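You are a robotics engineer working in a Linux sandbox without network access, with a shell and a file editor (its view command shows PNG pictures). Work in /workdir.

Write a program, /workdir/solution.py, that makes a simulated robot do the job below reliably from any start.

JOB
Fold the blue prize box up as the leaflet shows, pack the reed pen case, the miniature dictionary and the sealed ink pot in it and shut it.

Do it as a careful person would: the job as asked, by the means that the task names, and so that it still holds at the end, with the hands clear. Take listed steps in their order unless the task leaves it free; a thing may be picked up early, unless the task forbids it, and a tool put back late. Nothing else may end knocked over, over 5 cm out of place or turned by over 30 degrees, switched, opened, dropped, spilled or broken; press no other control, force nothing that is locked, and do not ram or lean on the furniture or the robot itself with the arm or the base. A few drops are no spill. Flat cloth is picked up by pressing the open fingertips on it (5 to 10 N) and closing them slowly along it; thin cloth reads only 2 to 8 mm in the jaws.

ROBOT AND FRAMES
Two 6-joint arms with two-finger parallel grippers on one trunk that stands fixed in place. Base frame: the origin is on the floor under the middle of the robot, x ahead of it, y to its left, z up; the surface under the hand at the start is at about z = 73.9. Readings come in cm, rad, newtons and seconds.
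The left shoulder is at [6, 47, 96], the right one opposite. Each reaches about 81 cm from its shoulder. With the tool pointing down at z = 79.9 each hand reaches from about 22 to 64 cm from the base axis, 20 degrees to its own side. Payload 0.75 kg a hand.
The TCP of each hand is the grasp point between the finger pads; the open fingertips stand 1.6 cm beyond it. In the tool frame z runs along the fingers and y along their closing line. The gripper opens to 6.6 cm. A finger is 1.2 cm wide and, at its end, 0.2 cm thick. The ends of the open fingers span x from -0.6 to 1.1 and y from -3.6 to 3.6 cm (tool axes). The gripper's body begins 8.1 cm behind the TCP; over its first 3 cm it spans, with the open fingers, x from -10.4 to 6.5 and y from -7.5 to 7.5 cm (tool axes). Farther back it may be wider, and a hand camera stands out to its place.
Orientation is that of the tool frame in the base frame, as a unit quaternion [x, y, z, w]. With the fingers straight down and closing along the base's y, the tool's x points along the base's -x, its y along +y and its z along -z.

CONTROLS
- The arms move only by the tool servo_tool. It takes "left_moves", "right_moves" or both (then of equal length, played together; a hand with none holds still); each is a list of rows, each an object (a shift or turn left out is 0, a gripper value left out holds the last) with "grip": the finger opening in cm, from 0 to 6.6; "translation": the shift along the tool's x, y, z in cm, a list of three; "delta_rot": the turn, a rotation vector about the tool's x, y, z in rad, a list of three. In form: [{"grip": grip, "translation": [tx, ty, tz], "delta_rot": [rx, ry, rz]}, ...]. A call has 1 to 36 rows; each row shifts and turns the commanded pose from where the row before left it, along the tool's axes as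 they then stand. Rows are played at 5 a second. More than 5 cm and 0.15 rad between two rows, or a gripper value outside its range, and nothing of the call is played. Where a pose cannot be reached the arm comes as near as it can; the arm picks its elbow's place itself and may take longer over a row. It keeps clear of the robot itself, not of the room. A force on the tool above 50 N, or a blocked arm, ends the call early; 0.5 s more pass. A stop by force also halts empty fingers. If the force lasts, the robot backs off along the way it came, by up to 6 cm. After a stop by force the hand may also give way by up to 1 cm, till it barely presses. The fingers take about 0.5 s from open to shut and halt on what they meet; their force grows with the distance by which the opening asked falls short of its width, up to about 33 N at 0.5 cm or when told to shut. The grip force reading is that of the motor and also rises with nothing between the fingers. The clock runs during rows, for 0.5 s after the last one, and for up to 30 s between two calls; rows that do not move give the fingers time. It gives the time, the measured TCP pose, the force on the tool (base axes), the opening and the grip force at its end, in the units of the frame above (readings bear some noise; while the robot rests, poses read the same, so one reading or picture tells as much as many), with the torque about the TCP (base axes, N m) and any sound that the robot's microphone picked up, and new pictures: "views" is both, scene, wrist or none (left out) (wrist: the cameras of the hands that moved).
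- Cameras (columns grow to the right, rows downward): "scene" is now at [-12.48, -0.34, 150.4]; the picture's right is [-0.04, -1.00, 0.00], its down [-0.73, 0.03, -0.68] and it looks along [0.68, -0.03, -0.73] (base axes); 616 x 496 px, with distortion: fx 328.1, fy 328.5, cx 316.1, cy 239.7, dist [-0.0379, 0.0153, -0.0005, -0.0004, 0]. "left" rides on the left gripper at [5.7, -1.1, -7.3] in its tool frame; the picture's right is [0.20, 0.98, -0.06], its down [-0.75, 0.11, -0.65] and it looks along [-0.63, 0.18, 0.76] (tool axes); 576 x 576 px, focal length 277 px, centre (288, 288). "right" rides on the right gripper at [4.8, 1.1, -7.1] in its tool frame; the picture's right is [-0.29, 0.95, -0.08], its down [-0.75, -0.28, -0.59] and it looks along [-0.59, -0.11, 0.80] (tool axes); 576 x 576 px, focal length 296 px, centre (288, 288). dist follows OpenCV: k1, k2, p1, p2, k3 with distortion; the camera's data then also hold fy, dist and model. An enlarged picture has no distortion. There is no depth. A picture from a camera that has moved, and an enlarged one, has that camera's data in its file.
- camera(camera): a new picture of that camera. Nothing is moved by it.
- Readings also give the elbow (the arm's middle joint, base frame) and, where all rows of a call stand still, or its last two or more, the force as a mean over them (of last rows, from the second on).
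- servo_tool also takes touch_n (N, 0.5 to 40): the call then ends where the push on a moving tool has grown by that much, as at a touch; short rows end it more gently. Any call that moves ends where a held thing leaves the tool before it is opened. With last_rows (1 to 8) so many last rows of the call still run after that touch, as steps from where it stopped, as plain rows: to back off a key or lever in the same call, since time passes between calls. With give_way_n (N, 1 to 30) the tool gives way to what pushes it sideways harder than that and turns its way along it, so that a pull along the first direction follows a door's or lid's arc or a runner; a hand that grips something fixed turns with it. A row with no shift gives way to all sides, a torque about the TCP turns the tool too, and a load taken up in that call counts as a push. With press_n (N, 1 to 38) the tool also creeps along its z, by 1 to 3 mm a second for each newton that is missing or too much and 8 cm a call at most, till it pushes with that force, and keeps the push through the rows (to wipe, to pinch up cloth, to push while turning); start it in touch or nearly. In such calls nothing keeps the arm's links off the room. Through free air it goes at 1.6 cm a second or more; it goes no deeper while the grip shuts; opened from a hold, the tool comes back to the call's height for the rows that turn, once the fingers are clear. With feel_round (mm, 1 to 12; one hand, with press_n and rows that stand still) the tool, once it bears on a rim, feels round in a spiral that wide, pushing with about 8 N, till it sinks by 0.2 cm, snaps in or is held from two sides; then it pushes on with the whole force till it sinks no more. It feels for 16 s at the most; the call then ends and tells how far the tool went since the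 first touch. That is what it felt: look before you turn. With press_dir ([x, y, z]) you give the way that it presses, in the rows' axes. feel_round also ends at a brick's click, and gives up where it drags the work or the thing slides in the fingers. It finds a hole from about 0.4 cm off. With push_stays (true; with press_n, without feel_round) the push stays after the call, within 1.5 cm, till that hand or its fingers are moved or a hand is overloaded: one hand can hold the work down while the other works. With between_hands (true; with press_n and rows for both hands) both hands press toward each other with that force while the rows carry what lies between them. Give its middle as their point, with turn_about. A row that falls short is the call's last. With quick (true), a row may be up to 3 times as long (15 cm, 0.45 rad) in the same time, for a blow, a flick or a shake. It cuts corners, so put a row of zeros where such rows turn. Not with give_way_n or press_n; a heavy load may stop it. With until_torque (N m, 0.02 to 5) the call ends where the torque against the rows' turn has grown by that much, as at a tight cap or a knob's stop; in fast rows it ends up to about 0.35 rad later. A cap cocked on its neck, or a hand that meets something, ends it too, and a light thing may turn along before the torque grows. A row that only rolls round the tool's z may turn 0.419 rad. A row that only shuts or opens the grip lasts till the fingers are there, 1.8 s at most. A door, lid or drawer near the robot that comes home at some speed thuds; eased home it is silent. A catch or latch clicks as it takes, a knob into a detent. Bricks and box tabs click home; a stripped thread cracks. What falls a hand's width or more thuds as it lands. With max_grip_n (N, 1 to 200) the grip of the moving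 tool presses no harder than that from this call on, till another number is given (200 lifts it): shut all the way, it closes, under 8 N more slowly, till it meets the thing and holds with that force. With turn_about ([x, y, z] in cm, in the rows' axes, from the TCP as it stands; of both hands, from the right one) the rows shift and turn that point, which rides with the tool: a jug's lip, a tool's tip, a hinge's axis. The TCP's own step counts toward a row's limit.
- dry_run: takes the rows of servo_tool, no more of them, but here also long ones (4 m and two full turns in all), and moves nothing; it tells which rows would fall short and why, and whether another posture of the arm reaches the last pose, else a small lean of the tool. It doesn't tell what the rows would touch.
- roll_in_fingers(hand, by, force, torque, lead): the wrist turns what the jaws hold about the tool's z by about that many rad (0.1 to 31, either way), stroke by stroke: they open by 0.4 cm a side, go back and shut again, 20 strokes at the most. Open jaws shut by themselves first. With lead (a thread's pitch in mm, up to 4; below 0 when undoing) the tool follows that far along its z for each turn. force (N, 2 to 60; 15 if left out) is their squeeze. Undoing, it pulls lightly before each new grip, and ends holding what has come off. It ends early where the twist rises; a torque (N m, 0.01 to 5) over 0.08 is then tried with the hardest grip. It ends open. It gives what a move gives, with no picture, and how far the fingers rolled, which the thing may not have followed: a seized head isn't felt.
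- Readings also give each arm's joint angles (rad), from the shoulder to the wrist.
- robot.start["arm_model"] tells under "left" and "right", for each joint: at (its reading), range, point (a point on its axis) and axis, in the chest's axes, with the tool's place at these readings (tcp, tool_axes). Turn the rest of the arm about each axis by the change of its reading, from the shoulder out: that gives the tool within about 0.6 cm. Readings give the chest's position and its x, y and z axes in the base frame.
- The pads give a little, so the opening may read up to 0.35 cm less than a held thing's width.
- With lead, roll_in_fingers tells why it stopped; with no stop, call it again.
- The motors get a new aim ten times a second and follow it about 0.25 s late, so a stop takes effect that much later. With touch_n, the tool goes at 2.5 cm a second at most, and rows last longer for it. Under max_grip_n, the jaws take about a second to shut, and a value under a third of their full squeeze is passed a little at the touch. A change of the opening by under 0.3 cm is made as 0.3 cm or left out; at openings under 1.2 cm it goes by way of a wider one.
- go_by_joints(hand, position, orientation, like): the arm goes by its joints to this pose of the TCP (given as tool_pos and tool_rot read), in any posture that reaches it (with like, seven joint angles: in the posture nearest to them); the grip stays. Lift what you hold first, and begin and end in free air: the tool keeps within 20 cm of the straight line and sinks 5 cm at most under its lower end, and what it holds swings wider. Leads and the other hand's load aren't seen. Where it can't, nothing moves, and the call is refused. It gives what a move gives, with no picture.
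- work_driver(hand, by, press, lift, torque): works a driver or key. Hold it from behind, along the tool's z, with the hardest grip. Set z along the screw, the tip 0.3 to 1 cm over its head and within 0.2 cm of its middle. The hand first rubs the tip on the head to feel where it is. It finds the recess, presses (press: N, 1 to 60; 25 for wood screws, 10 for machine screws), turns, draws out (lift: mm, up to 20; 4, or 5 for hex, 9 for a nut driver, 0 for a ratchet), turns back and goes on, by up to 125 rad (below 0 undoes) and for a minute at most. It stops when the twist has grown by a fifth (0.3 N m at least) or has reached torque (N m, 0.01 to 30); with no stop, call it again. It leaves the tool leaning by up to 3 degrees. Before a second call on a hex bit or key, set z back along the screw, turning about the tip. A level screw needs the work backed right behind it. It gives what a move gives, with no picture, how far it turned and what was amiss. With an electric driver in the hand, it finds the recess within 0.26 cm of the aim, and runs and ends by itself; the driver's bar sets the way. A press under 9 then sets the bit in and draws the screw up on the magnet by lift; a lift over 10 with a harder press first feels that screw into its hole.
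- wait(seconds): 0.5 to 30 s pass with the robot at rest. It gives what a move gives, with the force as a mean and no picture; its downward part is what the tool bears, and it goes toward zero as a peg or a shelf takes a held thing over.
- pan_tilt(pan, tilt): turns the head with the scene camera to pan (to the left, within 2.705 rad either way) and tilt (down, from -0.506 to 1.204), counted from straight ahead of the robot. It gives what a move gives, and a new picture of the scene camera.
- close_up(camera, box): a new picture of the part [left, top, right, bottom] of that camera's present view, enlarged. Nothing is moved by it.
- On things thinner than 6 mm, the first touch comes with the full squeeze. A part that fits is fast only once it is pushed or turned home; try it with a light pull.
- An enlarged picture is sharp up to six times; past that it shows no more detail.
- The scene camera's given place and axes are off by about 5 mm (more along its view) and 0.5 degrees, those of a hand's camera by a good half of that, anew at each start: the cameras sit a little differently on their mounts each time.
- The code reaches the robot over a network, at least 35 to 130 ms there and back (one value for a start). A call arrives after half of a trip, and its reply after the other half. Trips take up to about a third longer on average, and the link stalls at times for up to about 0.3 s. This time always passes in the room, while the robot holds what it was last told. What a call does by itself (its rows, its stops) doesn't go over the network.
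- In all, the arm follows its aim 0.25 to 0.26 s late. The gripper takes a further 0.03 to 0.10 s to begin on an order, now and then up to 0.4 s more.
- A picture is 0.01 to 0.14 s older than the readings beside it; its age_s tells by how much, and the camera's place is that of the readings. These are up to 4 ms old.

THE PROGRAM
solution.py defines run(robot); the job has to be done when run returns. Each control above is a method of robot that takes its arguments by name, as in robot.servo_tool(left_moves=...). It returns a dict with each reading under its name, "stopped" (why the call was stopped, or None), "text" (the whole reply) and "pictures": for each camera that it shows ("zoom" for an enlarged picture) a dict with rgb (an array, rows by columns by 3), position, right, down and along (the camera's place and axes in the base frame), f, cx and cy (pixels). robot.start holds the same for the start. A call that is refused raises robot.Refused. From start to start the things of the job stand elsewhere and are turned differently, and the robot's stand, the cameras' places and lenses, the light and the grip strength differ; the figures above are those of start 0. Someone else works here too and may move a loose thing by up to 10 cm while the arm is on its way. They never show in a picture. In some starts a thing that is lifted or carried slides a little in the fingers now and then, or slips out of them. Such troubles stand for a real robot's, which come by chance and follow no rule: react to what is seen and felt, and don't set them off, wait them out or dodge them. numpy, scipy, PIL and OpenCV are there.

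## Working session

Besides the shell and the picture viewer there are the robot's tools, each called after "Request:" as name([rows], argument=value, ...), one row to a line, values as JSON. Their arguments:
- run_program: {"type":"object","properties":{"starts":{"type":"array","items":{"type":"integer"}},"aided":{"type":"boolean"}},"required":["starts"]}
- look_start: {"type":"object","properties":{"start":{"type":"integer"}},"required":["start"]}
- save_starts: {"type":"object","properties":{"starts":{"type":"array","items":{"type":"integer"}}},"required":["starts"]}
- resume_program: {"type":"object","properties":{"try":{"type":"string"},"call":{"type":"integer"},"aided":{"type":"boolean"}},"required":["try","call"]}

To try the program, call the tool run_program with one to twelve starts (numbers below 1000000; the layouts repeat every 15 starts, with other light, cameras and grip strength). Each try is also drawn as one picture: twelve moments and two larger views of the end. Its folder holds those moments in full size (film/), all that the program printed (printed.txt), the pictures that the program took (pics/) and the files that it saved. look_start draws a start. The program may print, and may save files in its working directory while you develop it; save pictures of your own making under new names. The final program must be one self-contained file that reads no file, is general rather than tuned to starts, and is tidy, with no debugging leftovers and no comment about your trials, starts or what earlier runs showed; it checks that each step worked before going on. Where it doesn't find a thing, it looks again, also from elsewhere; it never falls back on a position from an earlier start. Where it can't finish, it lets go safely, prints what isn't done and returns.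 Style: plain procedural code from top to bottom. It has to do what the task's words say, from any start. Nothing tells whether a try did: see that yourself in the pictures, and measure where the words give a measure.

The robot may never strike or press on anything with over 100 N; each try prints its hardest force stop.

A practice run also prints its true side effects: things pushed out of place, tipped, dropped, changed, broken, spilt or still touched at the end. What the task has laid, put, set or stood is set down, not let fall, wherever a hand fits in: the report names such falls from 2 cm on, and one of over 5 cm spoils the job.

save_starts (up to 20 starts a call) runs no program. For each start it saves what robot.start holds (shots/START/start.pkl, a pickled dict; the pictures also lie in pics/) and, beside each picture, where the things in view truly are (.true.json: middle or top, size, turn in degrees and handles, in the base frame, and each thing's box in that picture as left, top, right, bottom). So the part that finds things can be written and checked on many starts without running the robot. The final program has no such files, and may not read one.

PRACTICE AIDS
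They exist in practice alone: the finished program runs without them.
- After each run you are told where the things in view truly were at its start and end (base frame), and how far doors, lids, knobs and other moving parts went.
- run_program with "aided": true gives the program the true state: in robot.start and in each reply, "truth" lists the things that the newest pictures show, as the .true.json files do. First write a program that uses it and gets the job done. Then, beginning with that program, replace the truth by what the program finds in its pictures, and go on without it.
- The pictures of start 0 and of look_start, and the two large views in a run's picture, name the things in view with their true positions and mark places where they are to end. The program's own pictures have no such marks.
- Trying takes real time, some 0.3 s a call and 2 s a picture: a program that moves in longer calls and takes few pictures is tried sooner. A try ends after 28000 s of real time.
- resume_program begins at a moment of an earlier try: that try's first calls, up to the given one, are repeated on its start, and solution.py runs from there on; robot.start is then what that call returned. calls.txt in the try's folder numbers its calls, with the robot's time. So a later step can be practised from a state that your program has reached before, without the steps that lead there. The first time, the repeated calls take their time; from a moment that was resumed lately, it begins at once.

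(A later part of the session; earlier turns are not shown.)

```bash
cd /workdir && cat dev/see.py dev/calib.py
```

```text
from kin import *
# ---------------------------------------------------------------- pictures

def cam_pose(pic):
    R = np.stack([pic['right'], pic['down'], pic['along']], 1)
    return pose(Rot.from_matrix(R).as_matrix(), pic['position'])


def project(pic, Q):
    depth = np.maximum(Q[..., 2], 0.1)
    x, y = Q[..., 0] / depth, Q[..., 1] / depth
    if pic.get('dist') is not None:
        k1, k2, p1, p2, k3 = pic['dist']
        r = x * x + y * y
        g = 1 + r * (k1 + r * (k2 + r * k3))
        x, y = x * g + 2 * p1 * x * y + p2 * (r + 2 * x * x), y * g + p1 * (r + 2 * y * y) + 2 * p2 * x * y
    return np.stack([pic['cx'] + pic['f'] * x - .5, pic['cy'] + pic.get('fy', pic['f']) * y - .5], -1)


def rays(pic, uv):
    """Rays of a picture without distortion, scaled to depth 1."""
    return np.concatenate([(uv + .5 - [pic['cx'], pic['cy']]) / pic['f'], np.ones_like(uv[..., :1])], -1)


def on_level(pic, uv, z):
    ray = rays(pic, uv) @ pic['pose'][:3, :3].T
    return pic['pose'][:3, 3] + ray * (z - pic['pose'][2, 3]) / ray[..., 2:]


def sample(image, uv):
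    return cv2.remap(image, uv[..., 0].astype('f4'), uv[..., 1].astype('f4'), cv2.INTER_LINEAR,
                     borderMode=cv2.BORDER_REPLICATE)


def in_view(pic, uv, margin=3):
    return (uv > margin).all(-1) & (uv < np.array(pic['rgb'].shape[1::-1]) - 1 - margin).all(-1)


def edge_normals(pic, Q, along):
    uv = project(pic, Q)
    t = unit(project(pic, Q + 0.01 * along) - uv)
    return uv, np.stack([t[:, 1], -t[:, 0]], 1)


def pixel_slopes(pic, Q, normal):
    uv = project(pic, Q)
    return np.stack([((project(pic, Q + 1e-3 * e) - uv) * normal).sum(1) * 1e3 for e in np.eye(3)], 1)


def placed(planes, T):
    n = planes[..., :3] @ T[:3, :3].T
    return np.concatenate([n, (planes[..., 3] - n @ T[:3, 3])[..., None]], -1)


def cast(solids, ray):
    """First hit of rays from the origin on convex solids: depth, solid (-1 for none), plane."""
    solids = solids.astype('f4')
    slope = (solids[..., :3].reshape(-1, 3) @ ray.T.astype('f4')).reshape(*solids.shape[:2], -1) + 1e-9
    t = -solids[..., 3:] / slope
    enter = np.where(slope < 0, t, -1e9)
    near = enter.max(1)
    near[(near > np.where(slope > 0, t, 1e9).min(1)) | (near < 0)] = 1e9
    first, k = near.argmin(0), np.arange(len(ray))
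    depth = near[first, k]
    return depth, np.where(depth < 1e8, first, -1), enter[first, :, k].argmax(1)


def blue_ratio(rgb):
    return (rgb[..., 2] - rgb[..., 0]) / (rgb[..., 2] + rgb[..., 0] + 12)


def prepare(pic, card=None):
    """Adds how much each pixel looks like the blue card; card is the card's blue ratio in this camera."""
    pic['soft'] = cv2.GaussianBlur(pic['rgb'].astype('f4'), (0, 0), 0.7)
    ratio = blue_ratio(pic['soft'])
    if card is None:
        bluish = ratio[ratio > 0.12]
        card = np.percentile(bluish, 70) if len(bluish) > 100 else 0.35
    pic['card'] = card
    pic['blue'] = np.clip((ratio / card - 0.3) / 0.45, 0, 1) * (pic['soft'][..., 2] > 0.9 * pic['soft'][..., 1])
    pic['linear'] = pic['soft'][..., 2] - 0.6 * pic['soft'][..., 0]
    return pic


def box_solids(T, angles):
    return np.array([placed(s, T @ f) for s, f in zip(SOLIDS, frames(angles).values())])


def box_edges(pic, T, angles, hidden):
    """Edges that part blue from not blue, for a box at T in the camera's frame."""
    solids = np.array([*box_solids(T, angles), *hidden])
    G = np.array([T @ f for f in frames(angles).values()])[RIM_PANEL]
    Q = np.einsum('nij,nj->ni', G[:, :3, :3], RIM_POINT) + G[:, :3, 3]
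    uv, normal = edge_normals(pic, Q, np.einsum('nij,nj->ni', G[:, :3, :3], RIM_ALONG))
    k = np.flatnonzero(in_view(pic, uv) & (Q[:, 2] > 2))
    k = k[cast(solids, Q[k] / Q[k, 2:])[0] > Q[k, 2] - 0.03]
    sides = []
    for s in (-1.2, 1.2):
        _, solid, plane = cast(solids, Q[k] / Q[k, 2:] + np.c_[s * normal[k] / pic['f'], np.zeros(len(k))])
        sides.append(np.where(solid >= len(NAMES), 9, (solid >= 0) & BLUE[solid % len(NAMES), plane]))
    sign = sides[0] - sides[1]
    return k[abs(sign) == 1], sign[abs(sign) == 1]


def peak(strength, offsets):
    """Sub-pixel place and height of the highest point of each row."""
    k, i = np.clip(strength.argmax(1), 3, strength.shape[1] - 4), np.arange(len(strength))
    near = np.stack([strength[i, k + j] for j in range(-3, 4)], 1)
    w = np.maximum(near - 0.3 * near.max(1, keepdims=True), 1e-9)
    return offsets[k] + (offsets[1] - offsets[0]) * (w @ np.arange(-3, 4)) / w.sum(1), near.max(1)


def robust_step(J, e, scale, prior, pull):
    x = np.zeros(J.shape[1])
    for _ in range(8):
        w = 1 / (1 + ((e - J @ x) / scale) ** 2) / (3 * scale) ** 2
        info = (J.T * w) @ J
        x = np.linalg.solve(info + prior, (J.T * w) @ e + prior @ pull)
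    return x, info


def fit_box(pic, T, angles, loose, hinges=(), hidden=(), reaches=(12, 8, 5, 3, 2)):
    """Fits the box's pose in the camera (loose: its six spreads) and some crease angles to the card's edges."""
    angles = dict(angles)
    prior = np.diag(1 / np.r_[loose, [0.3] * len(hinges)] ** 2)
    total = np.zeros(len(prior))
    for reach in reaches:
        k, sign = box_edges(pic, T, angles, hidden)
        if len(k) < 8:
            return dict(T=T, angles=angles, count=0, share=0, info=0 * prior)
        F = frames(angles)
        G = np.array(list(F.values()))[RIM_PANEL[k]]
        P = np.einsum('nij,nj->ni', G[:, :3, :3], RIM_POINT[k]) + G[:, :3, 3]
        uv, normal = edge_normals(pic, apply(T, P), np.einsum('nij,nj->ni', G[:, :3, :3], RIM_ALONG[k]) @ T[:3, :3].T)
        normal *= sign[:, None]
        s = np.arange(-reach - 2.5, reach + 2.6, 0.5)
        line = uv[:, None] + s[:, None] * normal[:, None]
        blue, linear = sample(pic['blue'], line), sample(pic['linear'], line)
        s = s[2:-2]
        e, strength = peak((blue[:, :-4] - blue[:, 4:]) * (1 - 0.3 * (s / s[-1]) ** 2), s)
        e = peak((linear[:, :-4] - linear[:, 4:]) * (abs(s - e[:, None]) < 2.6), s)[0]
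        ok = strength > 0.35
        g = pixel_slopes(pic, apply(T, P), normal) @ T[:3, :3]
        J = [g, np.cross(P, g)]
        for h in hinges:
            axis, point = F[h][:3, :2] @ PANELS[h][2], apply(F[h], [*PANELS[h][1], 0])
            J.append((CARRIED[h][RIM_PANEL[k]] * (np.cross(axis, P - point) * g).sum(1))[:, None])
        J = np.hstack(J)
        x, info = robust_step(J[ok], e[ok], reach / 5, prior, -total)
        total += x
        T = T @ nudge(x)
        for h, a in zip(hinges, x[6:]):
            angles[h] = angles.get(h, 0) + np.degrees(a)
    good = ok & (abs(e - J @ x) < 1.2)
    return dict(T=T, angles=angles, count=good.sum(), share=good.mean(), info=info, k=k, good=good, e=e - J @ x, g=g, ok=ok)


def pixel_grid(pic, stride, around=None):
    """Pixels at a stride, all over the picture or round some points of the camera's frame."""
    low, high = np.zeros(2), np.array(pic['rgb'].shape[1::-1]) - 1
    if around is not None:
        uv = np.clip(project(pic, around), low, high)
        low, high = uv.min(0), uv.max(0)
    return np.stack(np.meshgrid(*(np.arange(a, b + 1, stride) for a, b in zip(low, high))), -1)


def search_pose(pic, B, angles, hidden, turns):
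    """The box slid and turned on the table to where its blue covers the picture's best."""
    view, uv = inv(pic['pose']), pixel_grid(pic, 4)
    ray = rays(pic, uv).reshape(-1, 3)
    blue = (sample(cv2.blur(pic['blue'], (3, 3)), uv) - 0.5) * (cast(np.array(hidden), ray)[1] < 0).reshape(uv.shape[:2])
    middle, best = project(pic, (view @ B)[:3, 3]), (-np.inf, B)
    for turn in turns:
        turned = B @ pose(rz(np.radians(turn)))
        _, solid, plane = cast(box_solids(view @ turned, angles), ray)
        shape = ((solid >= 0) & BLUE[solid, plane]).reshape(blue.shape)
        score = cv2.matchTemplate(np.pad(blue, 40).astype('f4'), shape.astype('f4'), cv2.TM_CCORR)
        _, top, _, shift = cv2.minMaxLoc(score)
        if top > best[0]:
            best = (top, pose(turned[:3, :3], on_level(pic, middle + 4 * (np.array(shift) - 40), B[2, 3])))
    return best[1]


def search_angles(pic, T, angles, hidden, ranges):
    """The angles, each within its range, at which the box's blue covers the picture's best."""
    moving, coarse = np.any([CARRIED[name] for name in ranges], 0), len(ranges)
    grid = product(*(np.arange(low, high + 1, 3. * coarse - 1) for low, high in ranges.values()))
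    tries = [{**angles, **dict(zip(ranges, values))} for values in grid]
    names = [n for n, m in zip(NAMES, moving) if m]
    uv = pixel_grid(pic, 2.5 * coarse, np.concatenate([corners(T, a, names) for a in tries[::3] + tries[-1:]]))
    ray, blue = rays(pic, uv).reshape(-1, 3), sample(pic['blue'], uv).ravel() - 0.6
    behind, solid, plane = cast(box_solids(T, angles)[~moving], ray)
    rest = (solid >= 0) & BLUE[~moving][solid, plane]
    blue *= cast(np.array(hidden), ray)[1] < 0
    scores = []
    for a in tries:
        depth, solid, plane = cast(box_solids(T, a)[moving], ray)
        change = sum(abs(a[name] - angles[name]) for name in ranges)
        scores.append(blue @ np.where(depth < behind, BLUE[moving][solid, plane], rest) - 0.05 * change)
    return tries[np.argmax(scores)]


def finger_rims(width):
    """Points and directions along the outline of both fingers as the hand's camera sees them, in the tool frame."""
    P, D = [], []
    y = width / 2 + 0.015
    for s in (-1, 1):
        for d in np.linspace(0.3, 3.8, 14):
            for start, way in (([-0.175, s * y, 1.78], [-0.353, s * 0.096, -1]), ([0.79, s * (y + 0.26), 1.78], [0.207, s * 0.422, -1])):
                P.append(np.array(start) + d * np.array(way))
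                D.append(way)
        P += [[x, s * y, 1.78] for x in np.linspace(-0.02, 0.64, 8)]
        D += [X] * 8
    return np.array(P), np.array(D)


def fit_fingers(pics, M, width):
    """The tool's true pose in its camera (M as given), from the open fingers in some pictures."""
    P, D = finger_rims(width)
    pic = pics[0]
    uv, normal = edge_normals(pic, apply(M, P), D @ M[:3, :3].T)
    a = np.arange(-0.9, 0.91, 0.06)
    grid = np.stack(np.meshgrid(a, a, a[::2]), -1).reshape(-1, 1, 3)
    uv = project(pic, apply(M, P) + grid)
    score = sum(np.minimum(np.linalg.norm(sample(p['soft'], uv + 2 * normal) - sample(p['soft'], uv - 2 * normal), axis=-1), 50).sum(1)
                for p in pics[:3])
    total = np.r_[grid[score.argmax(), 0] @ M[:3, :3], 0, 0, 0]
    prior = np.diag(1 / np.array([0.3] * 3 + [0.005] * 3) ** 2)
    for reach in (4, 2, 2):
        N = M @ nudge(total)
        uv, normal = edge_normals(pic, apply(N, P), D @ N[:3, :3].T)
        s = np.arange(-reach - 2.5, reach + 2.6, 0.5)
        lines = [sample(p['soft'], uv[:, None] + s[:, None] * normal[:, None]) for p in pics]
        e = peak(sum(np.linalg.norm(v[:, 4:] - v[:, :-4], axis=-1) for v in lines), s[2:-2])[0]
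        g = pixel_slopes(pic, apply(N, P), normal) @ N[:3, :3]
        x, info = robust_step(np.c_[g, np.cross(P, g)], e, reach / 5, prior, -total)
        total += x
    return M @ nudge(total), info + prior


def hull(points):
    """Planes of a solid given as two rings of four corners."""
    p = np.array(points, float)
    planes = []
    for a, b, c in ((0, 1, 2), (4, 5, 6), (0, 1, 5), (1, 2, 6), (2, 3, 7), (3, 0, 4)):
        n = unit(np.cross(p[b] - p[a], p[c] - p[a]))
        n *= np.sign(n @ (p[a] - p.mean(0)))
        planes.append(np.r_[n, -(p @ n).max()])
    return np.array(planes + planes[-1:] * 4)


def ring(x0, x1, y0, y1, z):
    return [(x0, y0, z), (x1, y0, z), (x1, y1, z), (x0, y1, z)]


def finger_solids(width):
    y = width / 2
    return [hull(ring(-0.4, 1.0, s * (y - 0.2), s * (y + 0.45), 2) + ring(-2.9, 3.3, s * (y + 0.3), s * (y + 3.3), -5.5)) for s in (-1, 1)]


from ctl import *
# ---------------------------------------------------------------- finding the blank, and the hands' true places

def scene_picture(points, margin=6):
    """An enlarged picture of the scene camera that holds these points."""
    uv = project(S['lens'], apply(inv(S['scene'] @ cam_pose(S['lens'])), points))
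    middle, half = (uv.min(0) + uv.max(0)) / 2, np.maximum(np.ptp(uv, axis=0) / 2 + margin, [45, 36])
    box = np.clip(np.r_[middle - half, middle + half], 0, [616, 496] * 2)
    pic = S['robot'].close_up(camera='scene', box=[int(v) for v in box])['pictures']['zoom']
    pic['pose'] = S['scene'] @ cam_pose(pic)
    return prepare(pic, S['card'].get('scene'))


def hand_picture(h):
    pic = S['robot'].camera(camera=h)['pictures'][h]
    pic['pose'] = tip_of(h) @ inv(TIP) @ ARM[h]['mount']
    return prepare(pic, S['card'].get(h))


def arm_solids(h, tool=None, width=None):
    """Rough solids round the fingers, the gripper's body, both its cameras and the arm."""
    tool = tip_of(h) @ inv(TIP) if tool is None else tool
    parts = finger_solids(width_of(h) if width is None else width)
    for x0, x1, y0, y1, z0, z1 in HAND_BLOCKS:
        parts.append(hull(ring(x0, x1, y0, y1, z0) + ring(x0, x1, y0, y1, z1)))
    parts = [placed(p, tool) for p in parts]
    points = chain(h, ik(h, tool))[2]
    for a, b, r in ((points[4], points[2], 4), (points[2], points[1], 6)):
        R = rotm(unit(np.cross(Z, b - a)) * np.arccos(unit(b - a)[2]))
        parts.append(placed(hull(ring(-r, r, -r, r, -3) + ring(-r, r, -r, r, np.linalg.norm(b - a))), pose(R, a)))
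    return parts


HAND_BLOCKS = ((-2.9, 3.3, -3.4, 3.4, -4.5, -8.1), (-3.3, 3.3, -7.6, 7.6, -8, -11), (3, 7.5, -3.2, 3.2, -6.4, -9.6),
               (-13.5, -3, -3.2, 3.2, -8.5, -14.5), (-3.3, 3.3, -3.3, 3.3, -11, -22))


def hiding(pic, own=None):
    view = inv(pic['pose'])
    return [placed(p, view) for h in SIDE for p in arm_solids(h)[:2 if h == own else None]]


def top_view(pic, image, z, xs, ys):
    P = np.stack([*np.meshgrid(xs, ys, indexing='ij'), np.full((len(xs), len(ys)), z)], -1)
    uv = project(pic, apply(inv(pic['pose']), P))
    return sample(image, uv), in_view(pic, uv, 0)


def level(T, z):
    return pose(rz(np.radians(yaw_of(T))), [*T[:2, 3], z])


def apart(A, B):
    """How far two poses on the table differ, counting a turn at 12 cm from the middle."""
    return np.linalg.norm(gap(A, B) * [1, 1, 0, 0, 0, 12])


def search_blank(z):
    """Where on the table the flat blank's outline covers the most blue."""
    xs, ys = np.arange(10, 80, 0.4), np.arange(-60, 55, 0.4)
    pic = scene_picture([[x, y, z] for x in (22, 72) for y in (-50, 45)])
    blue, seen = top_view(pic, pic['blue'], z, xs, ys)
    blue = ((blue - 0.5) * seen).astype('f4')
    best = (-np.inf, None)
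    for yaw in np.radians(np.arange(-180, 180, 3)):
        shape = np.zeros((161, 161), 'u1')
        for name in NAMES:
            cv2.fillPoly(shape, [np.round((np.array(PANELS[name][3]) @ rz(yaw)[:2, :2].T)[:, ::-1] / 0.4 + 80).astype('i4')], 1)
        score = cv2.filter2D(blue, -1, 2. * shape - cv2.dilate(shape, np.ones((13, 13), 'u1')), borderType=cv2.BORDER_CONSTANT)
        i, j = np.unravel_index(score.argmax(), score.shape)
        if score[i, j] > best[0]:
            best = (score[i, j], pose(rz(yaw), [xs[i], ys[j], z]))
    return best[1]


def find_blank():
    """Finds the flat blank, and levels the scene camera by it."""
    S['reply'] = S['robot'].pan_tilt(pan=0, tilt=0.86)
    S['lens'] = {k: v for k, v in S['reply']['pictures']['scene'].items() if k != 'rgb'}
    for place in RESTS:
        rest(place=place)
        B = search_blank(S['box'][2, 3])
        pic = scene_picture(corners(B, {}))
        fit = fit_box(pic, inv(pic['pose']) @ B, {}, [2, 2, 2, 0.01, 0.01, 0.1], hidden=hiding(pic), reaches=(20, 12, 8, 5, 3, 2, 2))
        if fit['share'] > 0.6:
            B = pic['pose'] @ fit['T']
            S['box'], S['card']['scene'] = level(B, B[2, 3]), pic['card']
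            S['scene'] = S['box'] @ inv(B) @ S['scene']
            return True
    return False


def look(**ranges):
    """Finds the box anew, and the angles of the creases named, each within its range. Tells how far the box has moved."""
    before, loose = S['box'], [2, 2, 0.01, 0.001, 0.001, 0.1]
    for margin, turn in ((14, 9), (55, 45), (14, 9), (110, 90), (14, 9)):
        pic = scene_picture(corners(S['box'], S['angles']), margin)
        hidden, angles = hiding(pic), S['angles']
        B = search_pose(pic, S['box'], angles, hidden, range(-turn, turn + 1, 3))
        fit = fit_box(pic, inv(pic['pose']) @ B, angles, loose, hidden=hidden, reaches=(12, 7, 4, 2))
        for names in [('back', 'lid')] + [[name] for name in ranges]:
            if set(names) <= set(ranges):
                angles = search_angles(pic, fit['T'], angles, hidden, {name: ranges[name] for name in names})
        fit = fit_box(pic, fit['T'], angles, loose, list(ranges), hidden, reaches=(8, 5, 3, 2, 2))
        if fit['share'] > 0.45:
            last, S['box'] = S['box'], level(pic['pose'] @ fit['T'], before[2, 3])
            if turn == 9 and apart(last, S['box']) < 4.5:
                S['angles'] = fit['angles']
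                return apart(before, S['box'])
    raise RuntimeError('the box is not to be made out')


def view_weight(fit):
    """Square root of a fit's information, with some doubt added about where the camera stood."""
    C = inv(fit['T'])
    lever = np.eye(6)
    lever[:3, 3:] = np.cross(np.eye(3), C[:3, 3])
    doubt = np.linalg.inv(fit['info'] + 1e-3 * np.eye(6)) + lever @ np.diag([0.04] * 3 + [0.0015] * 3) ** 2 @ lever.T
    return np.linalg.cholesky(np.linalg.inv(doubt)).T


def survey(h):
    """Views of the flat blank from several postures of an arm; they also show where its fingers are."""
    B, s, pics, views = S['box'], SIDE[h], [], []
    for heading, lean, roll, back, height in ((50, 5, 0, 4, 20), (5, 25, 40, 5, 14), (20, 20, -30, 8, 17), (60, 20, -55, 6, 13),
                                              (100, 35, -30, 12, 10), (95, 20, 50, 6, 16)):
        R = aim(-s * heading, lean, s * roll)
        ahead = unit((R @ ARM[h]['mount'][:3, 2]) * [1, 1, 0])
        move({h: [reachable(h, pose(R, apply(B, [0, 4, height]) - back * ahead), 1.5)] * 2}, step=3.5, within=9)
        pic = hand_picture(h)
        fit = fit_box(pic, inv(pic['pose']) @ B, {}, [5] * 3 + [0.1] * 3, hidden=hiding(pic, h), reaches=(60, 40, 25, 15, 8, 5, 3, 2))
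        pics.append(pic)
        if fit['count'] > 50 and fit['share'] > 0.5:
            views.append((S['reply'], inv(S['scene']) @ B, fit['T'], view_weight(fit)))
    S['card'][h] = np.median([p['card'] for p in pics])
    ARM[h]['fingers'] = fit_fingers(pics, inv(cam_pose(pic)) @ read_tool(S['reply'], h), width_of(h))
    rest([h])
    return views


def solve_arms():
    """Fits both arms' errors, their cameras' mounts and the scene camera's place to the views taken."""
    spread = np.r_[np.radians([1.6, 0.8, 1, 4, 2.2, 2, 0.03, 0.2, 0.4, 0.3]), [0.3] * 3, [0.005] * 3]

    def unpack(x):
        shift = S['box'] @ pose(rz(0.03 * x[3]), 1.5 * x[:3]) @ inv(S['box'])
        return shift, {h: x[4 + 16 * i:20 + 16 * i] * spread for i, h in enumerate(SIDE)}

    def misfit(x):
        shift, values = unpack(x)
        out = [x[:14], x[20:30]]
        for h, v in values.items():
            M, info = ARM[h]['fingers']
            out.append(np.linalg.cholesky(info).T @ v[10:])
            for reply, blank, seen, weight in ARM[h]['views']:
                camera = true_tool(reply, h, v[:10]) @ inv(M @ nudge(v[10:]))
                out.append(weight @ gap(inv(camera @ seen) @ shift @ S['scene'] @ blank, np.eye(4)))
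        return np.concatenate(out)

    shift, values = unpack(least_squares(misfit, np.zeros(36), loss='soft_l1', f_scale=3, max_nfev=25, ftol=1e-3).x)
    S.update(box=shift @ S['box'], scene=shift @ S['scene'])
    for h, v in values.items():
        arm = ARM[h]
        arm.update(errors=v[:10], mount=inv(arm['fingers'][0] @ nudge(v[10:])), goal=fk(h, arm['q'] + joint_errors(h, arm['q'], v[:10])) @ TIP)


def calibrate():
    rest()
    look()
    views = {h: survey(h) for h in SIDE}
    if look() > 0.3 or min(map(len, views.values())) < 4:
        return False
    for h in SIDE:
        ARM[h]['views'] += views[h]
    solve_arms()
    return True
```

```bash
cd /workdir && cat dev/hands.py dev/steps.py dev/pack.py dev/dbg.py dev/e3.py dev/mk.py dev/res.sh dev/sm.py
```

```text
from things import *
# ---------------------------------------------------------------- working at the box

OTHER = {'left': 'right', 'right': 'left'}


class GiveUp(Exception):
    pass


def persist(step, *args):
    """Repeats a step till it tells that it has worked."""
    what = ' '.join([step.__name__, *(a for a in args if isinstance(a, str))]).replace('_', ' ')
    troubled = False
    for _ in range(5):
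        try:
            if troubled:
                let_go()
                inspect()
            troubled = False
            if step(*args):
                return
        except (RuntimeError, S['robot'].Refused) as trouble:
            print(f'{what}: {trouble}')
            troubled = True
    raise GiveUp(what)


def let_go():
    """Takes all force off, puts back what a hand still carries, and draws the hands away."""
    for h, arm in ARM.items():
        origin, arm['load'] = arm['load'], None
        if origin is not None and width_of(h) > 1.5:
            travel({h: key(origin)}, within=9)
        if arm['post'] not in ('aside', *RESTS):
            here, width = tip_of(h), min(width_of(h) + 1.5, 6.6)
            move({h: [here] + [key(here, width)] * 3 + [here @ pose(None, -5 * Z)]}, step=1, max_grip_n=200)
    rest()


def boxed(point):
    """A waypoint of the box's frame in the base frame."""
    tip, grip, push = as_key(point)
    return key(S['box'] @ tip, grip, S['box'][:3, :3] @ push)


def work(paths, step=2.5, **options):
    move({h: [boxed(point) for point in path] for h, path in paths.items()}, step, **options)


def reach(points, height=None, within=0.25):
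    """Takes hands to waypoints at the box; unless the other hand holds it, sees that it is still there."""
    height = height or clear_height()
    if any(ARM[h]['push'].any() for h in SIDE if h not in points):
        return travel({h: boxed(point) for h, point in points.items()}, height, within)
    travel({h: key(raised(boxed(point)[0], height), point[1]) for h, point in points.items()}, height, 9)
    if look() < 3:
        work({h: [point] for h, point in points.items()}, within=within)
        if look() < 0.5:
            return
    raise RuntimeError('the box has moved')


def aside(*hands):
    goals = {h: boxed(pose(aim(-90 * SIDE[h], 15, 180), (-3, 4 + 24 * SIDE[h], 11))) for h in hands
             if ARM[h]['post'] not in ('aside', RESTS[0])}
    if goals:
        travel(goals, within=9)
    for h in goals:
        ARM[h]['post'] = 'aside'


def expect(**creases):
    """Notes the creases about to move, with the least, the likely and the largest angle that each may then have."""
    S['angles'].update({name: likely for name, (_, likely, _) in creases.items()})
    S['moved'] = {name: (low, high) for name, (low, _, high) in creases.items()}


def inspect(*hands):
    """Takes these hands out of the view and measures the creases that have moved."""
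    aside(*hands)
    look(**S['moved'])
    S['moved'] = {}
    return S['angles']


def hold(h, v, R):
    """Pins the card down with the closed fingertips."""
    if ARM[h]['post'] != v:
        inspect(OTHER[h])
        reach({h: key(pose(R, (0, v, 1.5)), 0)}, within=0.4)
        work({h: [pose(R, (0, v, 0.6)), key(pose(R, (0, v, 0.35)), push=-22 * Z)]}, 0.3)
        look()
        ARM[h]['post'] = v


from fold import *
# ---------------------------------------------------------------- the job

def set_up():
    persist(find_blank)
    persist(calibrate)
    persist(find_things, *SIZES)
    for name in SIZES:
        persist(make_room, name)
    persist(slide_blank)
    persist(calibrate)


def fold_sides():
    for name in ('far', 'near'):
        persist(start_fold, name)
    for name in ('near', 'far'):
        persist(fold_wall, name)
    for name in ('near_fe', 'far_fe', 'near_be', 'far_be'):
        persist(fold_ear, name)


def fold_front():
    persist(raise_front)
    persist(roll_front)


def fold_lid():
    for step in (start_fold, fold_wall):
        for name in ('far_wing', 'near_wing', 'flap'):
            persist(step, name)
    persist(raise_back)


def pack_things():
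    for name in SIZES:
        persist(pack, name)


def shut_box():
    persist(shut_lid)


STAGES = [set_up, fold_sides, fold_front, fold_lid, pack_things, shut_box]


def run(robot):
    begin(robot)
    for i, stage in enumerate(STAGES):
        try:
            stage()
        except GiveUp as step:
            print(f'Could not {step}. Not done:', ', '.join(s.__name__.replace('_', ' ') for s in STAGES[i:]))
            try:
                let_go()
            except (RuntimeError, robot.Refused) as trouble:
                print(f'The hands could not be drawn away: {trouble}')
            return
    print('The box is folded, packed and shut.')
from hands import *
# ---------------------------------------------------------------- moving the things

WORK, PACK = (40.5, -9), (39.5, -5.5)
FREE = [(24, -25), (37, -33), (44, -33), (56, -26), (56, 19), (45, 27), (24, 27)]
SPOTS = {PEN: (0, 4.15), BOOK: (-2.6, -1.25), POT: (4.7, -1.4)}


def in_box(name):
    return (abs(apply(inv(S['box']), S['things'][name]['pose'][:3, 3])[:2]) < [8.6, 6.6]).all()


def grasp_pose(h, name):
    """Fingers across the thing's width, leaning along its length as far as the arm's reach needs."""
    thing, period = S['things'][name], 90 if name == POT else 180
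    p = thing['pose'][:3, 3]
    outward = yaw_of(S['box']) if in_box(name) else np.degrees(np.arctan2(*(p - shoulder(h))[1::-1]))
    heading = outward + (yaw_of(thing['pose']) - outward + period / 2) % period - period / 2
    thing['pose'] = pose(rz(np.radians(heading)), p)
    tip = pose(aim(heading, np.interp(p[0], [52, 59], [14, 25])), p + Z)
    return leaned(h, leaned(h, tip, tip[:3, 1]), margin=0.3)


def pick(h, name):
    """Goes over the thing, takes its exact place from the hand's camera and grips it."""
    for _ in range(4):
        tip = grasp_pose(h, name)
        travel({h: key(tip @ pose(None, -6 * Z), 6.6)}, within=0.4)
        thing = S['things'][name]
        seen = [t for t in sightings(hand_picture(h), name, h) if t['cost'] < 75 and distance(t, thing) < 3]
        if not seen:
            raise RuntimeError('it is no longer there')
        S['things'][name] = seen[0]
        if distance(seen[0], thing) < 1.2:
            break
    tip, width = grasp_pose(h, name), S['things'][name]['size'][1]
    move({h: [key(tip @ pose(None, -3.5 * Z), min(width + (1.2 if in_box(name) else 2.6), 6.6))]}, step=1, within=0.15)
    move({h: [tip]}, step=0.6, within=0.2)
    move({h: [key(tip, 0)] * 8}, max_grip_n=15)
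    if abs(width_of(h) - width) > 0.9 or np.linalg.norm(gap(tip, tip_of(h))[:3]) > 0.8:
        raise RuntimeError('the grip has missed')
    ARM[h]['load'] = tip
    return tip


def carry_height(name, target):
    """How high the fingertips must be for the thing to pass over all that lies on its way."""
    thing, F = S['things'][name], np.array(list(frames(S['angles']).values()))[RIM_PANEL]
    rims = apply(S['box'], np.einsum('nij,nj->ni', F[:, :3, :3], RIM_POINT) + F[:, :3, 3])
    points = np.concatenate([rims] + [block(t) + 1.5 * Z for other, t in S['things'].items() if other != name])
    near = outside(points[:, :2], np.r_[block(thing), block(dict(thing, pose=target))][:, :2]) < 4.5
    return max([0.5, *(points[near, 2] - S['box'][2, 3])]) + 2.1


def put(name, h, spot, packing):
    """Carries a thing to a pose on the table, or in the box's frame, and sets it down there."""
    tip = pick(h, name)
    in_hand = inv(S['things'][name]['pose']) @ tip
    target = S['box'] @ spot if packing else spot
    height = carry_height(name, target)
    move({h: [raised(tip, height)]}, step=1)
    move({h: [raised(target @ in_hand, height)]}, step=1.5, within=0.4)
    if packing:
        if look() > 3:
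            raise RuntimeError('the box has moved')
        target = S['box'] @ spot
        move({h: [raised(target @ in_hand, 6.3)]}, step=1.2, within=0.15)
    if width_of(h) < 1.5:
        raise RuntimeError('it has slipped out')
    down = pose(None, -0.15 * Z) @ target @ in_hand
    move({h: [down]}, step=0.4)
    if tip_of(h)[2, 3] > down[2, 3] + 0.8:
        raise RuntimeError('it does not go down there')
    ARM[h]['load'], S['things'][name]['pose'] = None, target
    move({h: [key(down, min(width_of(h) + 0.9, 6.6))] * 4 + [raised(down, 7)]}, step=0.8, max_grip_n=200)


def in_the_way(points):
    return outside(points[:, :2], np.r_[FREE, corners(S['box'], S['angles'])[:, :2]])


def parking_spot(name, h):
    """The nearest bare place on the table that is clear of the work and within easy reach."""
    thing, z = S['things'][name], S['box'][2, 3] - HALF
    xs, ys, pic = np.arange(24, 62, 0.5), np.arange(10, 54, 0.5) * SIDE[h], side_picture(h)
    grid = np.stack(np.meshgrid(xs, ys, indexing='ij'), -1).reshape(-1, 2)
    table = colour_masks(pic, covered(pic, None, z + 1))['table'].astype('f4')
    free = (top_view(pic, cv2.medianBlur(table, 3), z, xs, ys)[0].ravel() > 0.5) | (outside(grid, block(thing)[:, :2]) < 2.5)
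    free &= in_the_way(grid) > 1.5
    low_camera = -grasp_pose(h, name)[2, 2] < cos(30)
    for other in set(S['things']) - {name}:
        points = block(S['things'][other])
        free &= outside(grid, np.r_[points, points + 8 * low_camera * X][:, :2]) > 3
    shape = np.ones((2 * np.ceil(thing['size'][:2]) + 3).astype(int))
    fits = cv2.erode(free.reshape(len(xs), -1).astype('u1'), shape, borderValue=0).ravel() > 0
    if not fits.any():
        raise RuntimeError('there is no room for it')
    cost = np.linalg.norm(grid - thing['pose'][:2, 3], axis=1) + 3 * np.maximum(abs(grid[:, 0] - 47) - 5, 0)
    return pose(None, [*grid[fits][cost[fits].argmin()], z])


def nearer_hand(name):
    return 'left' if (name == PEN if in_box(name) else S['things'][name]['pose'][1, 3] > 0) else 'right'


def make_room(name):
    """Sets a thing aside if it lies where the blank or the hands have to go, or at the end of the arm's reach."""
    def is_clear():
        h = nearer_hand(name)
        return in_the_way(block(S['things'][name])).min() > 1 and -grasp_pose(h, name)[2, 2] > cos(26)

    persist(find_things, name)
    if not is_clear():
        put(name, nearer_hand(name), parking_spot(name, nearer_hand(name)), False)
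        persist(find_things, name)
    return is_clear()


def pack(name):
    def is_packed():
        u, v, _ = apply(inv(S['box']), block(S['things'][name])).T
        return abs(u).max() < 7.9 and -5.2 < v.min() and v.max() < 6.6

    persist(find_things, name)
    if not is_packed():
        persist(slide_box, PACK)
        put(name, nearer_hand(name), pose(None, (*SPOTS[name], HALF)), True)
        persist(find_things, name)
        look()
    return is_packed()


from steps import *
def draw(pic,T,ang={},fit=None,sc=1):
    im=cv2.resize(pic['rgb'],None,fx=sc,fy=sc,interpolation=cv2.INTER_CUBIC); F=frames(ang)
    if fit is None or 'k' not in fit:
      for n,q in PANELS.items():
        Q=apply(T@F[n],np.c_[q[3],np.zeros(len(q[3]))])
        if (Q[:,2]>1).all(): cv2.polylines(im,[((project(pic,Q)+.5)*sc*16-8).astype('i4')],True,(255,255,0),1,cv2.LINE_AA,4)
    else:
      for k,g in zip(fit['k'],fit['good']):
        p=project(pic,apply(T@F[NAMES[RIM_PANEL[k]]],RIM_POINT[k]))
        cv2.circle(im,tuple(((p+.5)*sc).astype(int)),1,(0,255,0) if g else (255,0,0),-1)
    return im
import pickle,base64,time
from PIL import Image
np.set_printoptions(precision=2,suppress=True,linewidth=200)
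TN={'':'floor','inner wall':'inner','wall top':'top','front wall':'front','back wall':'back','lid':'lid','lid flap':'flap','left side':'near','right side':'far','left front ear':'near_fe','right front ear':'far_fe','left back ear':'near_be','right back ear':'far_be','left lid wing':'near_wing','right lid wing':'far_wing'}
D=dict(done=0,skip=0,depth=0,stop=999,held=False,t0=time.time())
def log(*a):
    print(*a,file=open('log.txt','a'))
class Spy:
    def __init__(s,r): s.r=r; s.n=0; s.truth={}; s.fresh={}; s.start=r.start; s.Refused=r.Refused; s.note(r.start)
    def note(s,o):
        if o.get('truth') and o.get('pictures'):
            s.fresh={TN.get(t['name'].replace('blue prize box','').strip(),t['name']):t for t in o['truth']}
            for n in SIZES:
                if n in s.fresh and n in s.truth and np.abs(np.subtract(s.fresh[n]['centre'],s.truth[n]['centre'])).max()>.25 and D['done']<29:
                    t=s.fresh[n]; log('   THING',n.split()[-1],s.truth[n]['centre'],'->',t['centre'],t['yaw'],t.get('tilt'))
            s.truth.update(s.fresh)
    def __getattr__(s,n):
        f=getattr(s.r,n)
        def g(**k):
            s.n+=1; o=f(**k); s.note(o)
            if n not in('close_up','camera','dry_run','pan_tilt'):
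                for l in o['text'].split('\n'):
                    if l.strip() and not l.startswith(('time_s','left_','right_','chest','head pan')) and 'joints allow' not in l and 'stops so far' not in l: log('   [%d %.0fs]'%(s.n,o['time_s']),l[:110])
            return o
        return g
def ckpt(tag):
    pickle.dump(({k:v for k,v in S.items() if k not in('robot','check')},ARM,S['robot'].n,D['done'],S['robot'].truth),open('ck_%s_%d.pkl'%(tag,S['robot'].n),'wb'))
_begin=begin
def begin(robot):
    if 'BLOB' not in globals(): return _begin(Spy(robot))
    s,a,n,D['skip'],t=pickle.loads(base64.b64decode(BLOB)); S.update(clicks=0); S.update(s); ARM.update(a); S['robot']=Spy(robot); S['robot'].n=n; S['robot'].truth=t
_persist=persist
def persist(step,*args):
    top=D['depth']==0
    if top:
        D['done']+=1
        if D['done']<=D['skip']: return
        if D['done']>D['stop']: raise SystemExit
    tag=step.__name__+' '+' '.join(a.split()[-1] for a in args if isinstance(a,str))
    def f(*a):
        n=S['robot'].n
        if top: log('== %d %s #%d t%.0f real %.0f'%(D['done'],tag,n,S['reply']['time_s'],time.time()-D['t0']))
        try: ok=step(*a)
        except RuntimeError as e: log('   ERROR',tag,e); fail(); raise
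        if not ok: log('   FAILED',tag); print('failed',tag,S['robot'].n); fail()
        return ok
    f.__name__=step.__name__; D['depth']+=1
    try: _persist(f,*args)
    finally: D['depth']-=1
    if top: ckpt('%02d'%D['done'])
def fail():
    D['fails']=D.get('fails',0)+1
    if D['fails']>=D.get('maxfail',99): peek('failed'); raise SystemExit
def rep(h,tag=''):
    B=inv(S['box']); log('  ',tag,h,'goal',(B@ARM[h]['goal'])[:3,3],'at',(B@tip_of(h))[:3,3],'push',ARM[h]['push'].round(1),'F',S['reply'][h+'_wrist_force'],'w',width_of(h),S['reply'][h+'_grasp_force'])
_insist=insist
def insist(h,*a,**k): _insist(h,*a,**k); rep(h,'insist')
def edge_pts(p,step=1.0):
    p=np.array(p,float); out=[]
    for a,b in [(i,(i+1)%4) for i in range(4)]+[(4+i,4+(i+1)%4) for i in range(4)]+[(i,i+4) for i in range(4)]:
        out+=list(np.linspace(p[a],p[b],int(np.linalg.norm(p[a]-p[b])/step)+2))
    return np.array(out)
BLK=[ring(*b[:4],b[4])+ring(*b[:4],b[5]) for b in HAND_BLOCKS]
BODYP=np.concatenate([edge_pts(b) for b in BLK]); BODYS=[hull(b) for b in BLK]
FING=[ring(-0.2,.8,0,s*.26,1.78)+ring(-2.8,2.4,s*.6,s*3.3,-5.5) for s in (-1,1)]; FINGP=[edge_pts(f) for f in FING]; FINGS=[hull(f) for f in FING]
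def hand_geo(T,w):
    return apply(T,np.concatenate([BODYP,FINGP[0]-[0,w/2,0],FINGP[1]+[0,w/2,0]])), placed(np.array(BODYS+[placed(FINGS[0],pose(None,(0,-w/2,0))),placed(FINGS[1],pose(None,(0,w/2,0)))]),T)
def sdist(P,solids): return (solids[...,:3]@P.T+solids[...,3:]).max(1).min()
_command_for,_send=command_for,send; PEND={h:[] for h in SIDE}
def command_for(h,goal,grip,push):
    PEND[h].append((goal,grip)); return _command_for(h,goal,grip,push)
def send(commands,**o):
    check(commands); _send(commands,**o)
    if D.get('trace') and D['trace'](D['done']):
        for h in commands: rep(h,'#%d'%S['robot'].n)
def check(commands):
    n=max(map(len,commands.values())); m={}
    def low(k,v): m[k]=min(m.get(k,99),v)
    for i in list(range(n))[::-2]:
        G={}
        for h in SIDE:
            tip,w=PEND[h][i] if h in commands else (ARM[h]['goal'],ARM[h]['grip'])
            G[h]=hand_geo(reachable(h,tip)@inv(TIP),w)
            if h in commands:
                T=commands[h][i][0]; q=ik(h,T); P=hand_geo(T,w)[0]
                low(h+' slab',np.maximum(P[:,0]-17.8,P[:,2]-83.5).min()-1); low(h+' q5',np.degrees(q[4])-10); low(h+' lim',np.degrees(np.minimum(q-LOW,HIGH-q)[[0,3,4,5]].min())-4)
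                if 'box' in S:
                    low(h+' low',G[h][0][:len(BODYP),2].min()-S['box'][2,3]-1.5); low(h+' far',63.5-G[h][0][:,0].max())
                    low(h+' reach',spare(h,tip)+3*(tip[2,3]>S['box'][2,3]+6))
        low('hands',min(sdist(G['left'][0],G['right'][1]),sdist(G['right'][0],G['left'][1]))-1)
    for h in SIDE: PEND[h].clear()
    bad={k:round(float(v),1) for k,v in m.items() if v<-.05}
    old=S.get('bad',{}); S['bad']=bad
    if any(v<old.get(k,.3)-.3 for k,v in bad.items()): log('   CHECK',S['robot'].n+1,bad)
def true_box():
    r=S['robot']; f=r.truth['floor']; ys=[f['yaw']]
    for k,off in(('back',0),('front',180),('near',90),('far',-90)):
        if k in r.fresh: a=r.fresh[k]['axis']; ys.append((np.degrees(np.arctan2(a[1],a[0]))-off+180)%360-180)
    return pose(rz(np.radians(np.mean(ys))),f['centre'])
def record(pic,tag):
    r=S['robot']
    pickle.dump(dict(pic={k:v for k,v in pic.items() if k not in('soft','blue','linear','rgb')},png=cv2.imencode('.png',pic['rgb'])[1],S={k:({a:b for a,b in v.items() if a!='pictures'} if k=='reply' else v) for k,v in S.items() if k not in('robot','check')},ARM={h:{k:v for k,v in ARM[h].items() if k!='views'} for h in SIDE},fresh=r.fresh,truth=r.truth),open('s_%03d_%s.pkl'%(r.n,tag),'wb'))
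def changes():
    r=S['robot']; A={k:t['now'] for k,t in r.truth.items() if 'now' in t}; D['stale']=set(A)-set(r.fresh)
    old=D.setdefault('shown',{}); ch={k:v for k,v in A.items() if abs(v-old.get(k,0))>1.5}; old.update(ch)
    return A,' '.join('%s=%.0f'%kv for kv in sorted(ch.items()))
def peek(tag):
    scene_picture(corners(S['box'],S['angles']),14); r=S['robot']
    if r.truth: f=r.truth['floor']; log('  ',tag,'#%d'%r.n,changes()[1],f['centre'][:2],f['yaw'],f['tilt'] or '')
_wait=wait
def wait(s):
    _wait(s)
    if D['held']: peek('held')
_fit_box=fit_box
def fit_box(pic,*a,**k): D['fit']=f=_fit_box(pic,*a,**k); D['pic']=pic; return f
_look=look
def look(**ranges):
    r=S['robot']; n=r.n; d=_look(**ranges); o='   look #%d%s d%.1f s%.2f (%.1f %.1f %.1f)'%(r.n,'!'*(r.n-n-1),d,D['fit']['share'],*S['box'][:2,3],yaw_of(S['box']))
    if D.get('rec'): record(D['pic'],'look')
    if not r.truth: log(o,' '.join('%s=%.0f'%(k,S['angles'][k]) for k in ranges)); return d
    if D['done']<=8 and d<.3: S['toff']=inv(S['scene'])@S['box']@inv(true_box())
    e=gap(S['box'],S['scene']@S.get('toff',np.eye(4))@true_box()); A,ch=changes()
    bad=' '.join('%s %.0f/%.0f%s'%(k,v,A.get(k,0),'?'*(k in D['stale'])) for k,v in S['angles'].items() if abs(v-A.get(k,0))>(2.5 if k in ranges else 9 if k in('top','inner') else 6) and (k not in D['stale'] or k in ranges))
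    log(o,ch,'OFF %.1f %.1f %.1f'%(e[0],e[1],np.degrees(e[5])) if np.hypot(*e[:2])>.25 or abs(e[5])>.03 else '','EST '+bad if bad else '')
    return d
_sightings=sightings
def sightings(pic,name,own=None):
    f=_sightings(pic,name,own); r=S['robot']; o=''
    if D.get('rec'): record(pic,name.split()[-1])
    if f and name in r.truth and 'toff' in S:
        t=r.truth[name]; T=S['scene']@S['toff']; per=90 if name==POT else 180
        o='err %s %.0f'%((f[0]['pose'][:2,3]-apply(T,t['centre'])[:2]).round(1),(yaw_of(f[0]['pose'])-t['yaw']-yaw_of(T)-90*(name==BOOK)+per/2)%per-per/2)
    log('   see #%d'%r.n,own or 'scene',name.split()[-1],[int(t['cost']) for t in f],*([f[0]['pose'][:2,3].round(1),apply(inv(S['box']),f[0]['pose'][:3,3]).round(1),f[0]['size'].round(1)] if f else []),o)
    return f
_work=work
def work(paths,step=2.5,**o):
    c=D.get('chunk',{}).get(D['done'])
    if not c: return _work(paths,step,**o)
    n=max(map(len,paths.values()))
    for i in range(0,n,c):
        _work({h:p[i:i+c] or p[-1:] for h,p in paths.items()},step,**o)
        for h in paths:
            rep(h)
            if D.get('wrist'): tipshot(h,D['wrist'])
        peek('row %d/%d'%(min(i+c,n),n))
def tipshot(h,s,r=55):
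    p=S['robot'].start['pictures'].get(h) or dict(f=290,cx=288,cy=288)
    uv=project(dict(f=p['f'],cx=288,cy=288),apply(inv(ARM[h]['mount']),[.3,s*width_of(h)/2,1.5]))
    pic=S['robot'].close_up(camera=h,box=[int(v) for v in np.clip(np.r_[uv-r,uv+r],0,576)])['pictures']['zoom']
    Image.fromarray(pic['rgb']).save('w_%03d.png'%S['robot'].n)
def state(h,C):
    T=inv(S['box'])@tip_of(h); Rb=S['box'][:3,:3]; r=S['reply']
    p=apply(inv(C),T[:3,3]); F=C[:3,:3].T@Rb.T@r[h+'_wrist_force']
    return dict(tilt=np.degrees(np.arcsin(-T[:3,2]@C[:3,0])),lean=np.degrees(np.arcsin(T[:3,2]@C[:3,1])),x=p[0],z=p[2],Fx=F[0],Fz=F[2],M=-(Rb@C[:3,1])@r[h+'_ft_torque'],w=width_of(h),g=r[h+'_grasp_force'])
def show(tag,h,C):
    s=state(h,C); log('%5s tilt %.1f lean %.1f x %.2f z %.2f F %.0f %.0f M %.2f w %.2f g %.0f'%(tag,*s.values())); return s
def bench(name,P,Q,W):
    h,(along,plumb,roll),x=WALLS[name]['hand'],WALLS[name]['start'],WALLS[name]['length']-W-.5
    C=crease_frame(name,along)
    at=lambda tilt,x,z,width: pad(C,tilted(C,tilt,plumb),x,z,-width)
    aside(OTHER[h]); log('--',name,P,Q,'spare %.1f'%spare(h,S['box']@at(6,x,0,6)))
    reach({h:key(at(6,x,1.6,W+1),W+1)},within=0.15)
    expect(**{name:(0,19,38)})
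    work({h:[at(6,x,0.9,W+1),key(at(6,x,0.55,W+1),push=-2*Z)]+[key(at(6,x+0.3,0.45,W),W,-2*Z)]*3},0.3)
    work({h:[key(at(6,x+0.3,0.45,W),push=-P*k*Z) for k in (.33,.66,1)]}); s=show('press',h,C)
    for t in np.arange(5,-1.1,-1):
        work({h:[key(at(t,x+0.3,max(W*sin(t)-.15,.15),W),push=-P*Z)]}); s=state(h,C)
        if s['M']<-.1 and s['tilt']<5: break
    work({h:[key(at(t,x+0.35,.15,W-.1),3,-P*Z)]*4},max_grip_n=Q); show('sq',h,C)
    for part in np.split(np.linspace(t-1,-roll,12),6):
        work({h:[key(at(a,x+0.4,.2,W-.2),3,-P*Z) for a in part]}); s=state(h,C); scene_picture(corners(S['box'],S['angles']),14); r=S['robot']; log('  roll tilt %.1f lean %.1f x %.2f z %.2f F %.0f %.0f M %.2f w %.2f g %.0f'%tuple(s.values()),r.truth[name]['now'],r.truth['floor']['centre'][:2])
        if width_of(h)<3.6: break
    w=width_of(h)+.4; here=tip_of(h)
    move({h:[key(here,w),key(pose(None,.5*Z)@here,w),key(pose(None,3*Z)@here,w)]},max_grip_n=200)
    inspect(h)
def tests():
    global WORK
    WORK=(38.5,-9); D['trace']=lambda n:True; slide_blank(); D['trace']=None
    for a in (('far',34,13,5.6),('near',32,13,5.6),('far_wing',30,13,4.3),('flap',22,10,4.3)): bench(*a)
def set_up():
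    persist(find_blank); persist(calibrate); persist(find_things,*SIZES)
    for name in SIZES: persist(make_room,name)
    D['trace']=lambda n:True; persist(slide_blank); D['trace']=None
    persist(calibrate)
STAGES[:]=[set_up,tests]
import sys,base64,re,os
# mk.py exp.py [ckpt.pkl]
os.chdir('/workdir/dev')
parts=[f for f in ['model.py','kin.py','see.py','ctl.py','calib.py','things.py','hands.py','pack.py','fold.py','steps.py'] if os.path.exists(f)]
if sys.argv[1]!='final': parts+=['dbg.py',sys.argv[1]]
s=''.join(open(f).read() for f in parts)
s=re.sub(r'(?m)^from (model|kin|see|ctl|calib|things|hands|pack|fold|steps|dbg) import \*\n','',s)
if len(sys.argv)>2: s+='\nBLOB=%r\n'%base64.b64encode(open('/workdir/'+sys.argv[2],'rb').read())
compile(s,'s','exec'); open('../solution.py','w').write(s)
#!/bin/bash
# res.sh run ck 'python settings'  -> builds solution.py for resume_program
cd /workdir; f=$(ls runs/$1/ck_$2_*.pkl); echo "$3" > dev/e2.py; python3 dev/mk.py e2.py $f; echo $f
import sys,re,glob
# sm.py RUN[_startN] first last : compact log, one line per attempt
a,b=(int(v) for v in (sys.argv[2:4] or (1,99)))
for d in sorted(glob.glob('/workdir/runs/%s*'%sys.argv[1])):
    print('#####',d.split('/')[-1]); out=[]; n=0
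    for l in open(d+'/log.txt'):
        l=l.strip()
        if l.startswith('=='):
            n=int(l.split()[1]); l=re.sub(r' t\d+ real \d+','',l[3:]); out.append([n,re.sub(' +',' ',l)]); continue
        m=re.match(r'look #(\d+!*) d(\S+) s(\S+) \((.*?)\)(.*)',l)
        if m:
            l=' '.join(v for v in ['!'*m[1].count('!'),'d'+m[2] if float(m[2])>.35 else '','s'+m[3] if float(m[3])<.6 else '',m[5].strip()] if v)
        l=re.sub(r'(held|failed) #\d+ (.*?) *\[.*',r'(\2)',l)
        l=re.sub(r'THING (\w+) .* -> ',r'\1->',l)
        l=re.sub(r'see #\d+ (\w)\w+ (\w+) (\[.*?\]).*?(err.*|$)',r'\1\3\4',l)
        if re.match(r'\w\[\d+\]err \[ ?-?0\.[0-3]? +-?0\.[0-3]? ?\] -?[0-4]$',l): l=''
        m=re.match(r'insist \w+ goal \[(.*?)\] at \[(.*?)\] push \[(.*?)\] F (\[.*?\])',l)
        if m:
            g,t,p=([float(v) for v in m[i].split()] for i in (1,2,3)); l='ins e(%s) p%.0f'%(' '.join('%.1f'%(y-x) for x,y in zip(g,t)),sum(v*v for v in p)**.5)
        l=re.sub(r'\(the readings.*|the force on the tool passed its limit at|; the commanded.*','',l)
        if l and not l.startswith('ERROR') or 'stopped' not in l and l: out[-1].append(re.sub(' +',' ',l))
    for o in out:
        if a<=o[0]<=b and len(o)>2: print(' | '.join(o[1:]))
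```

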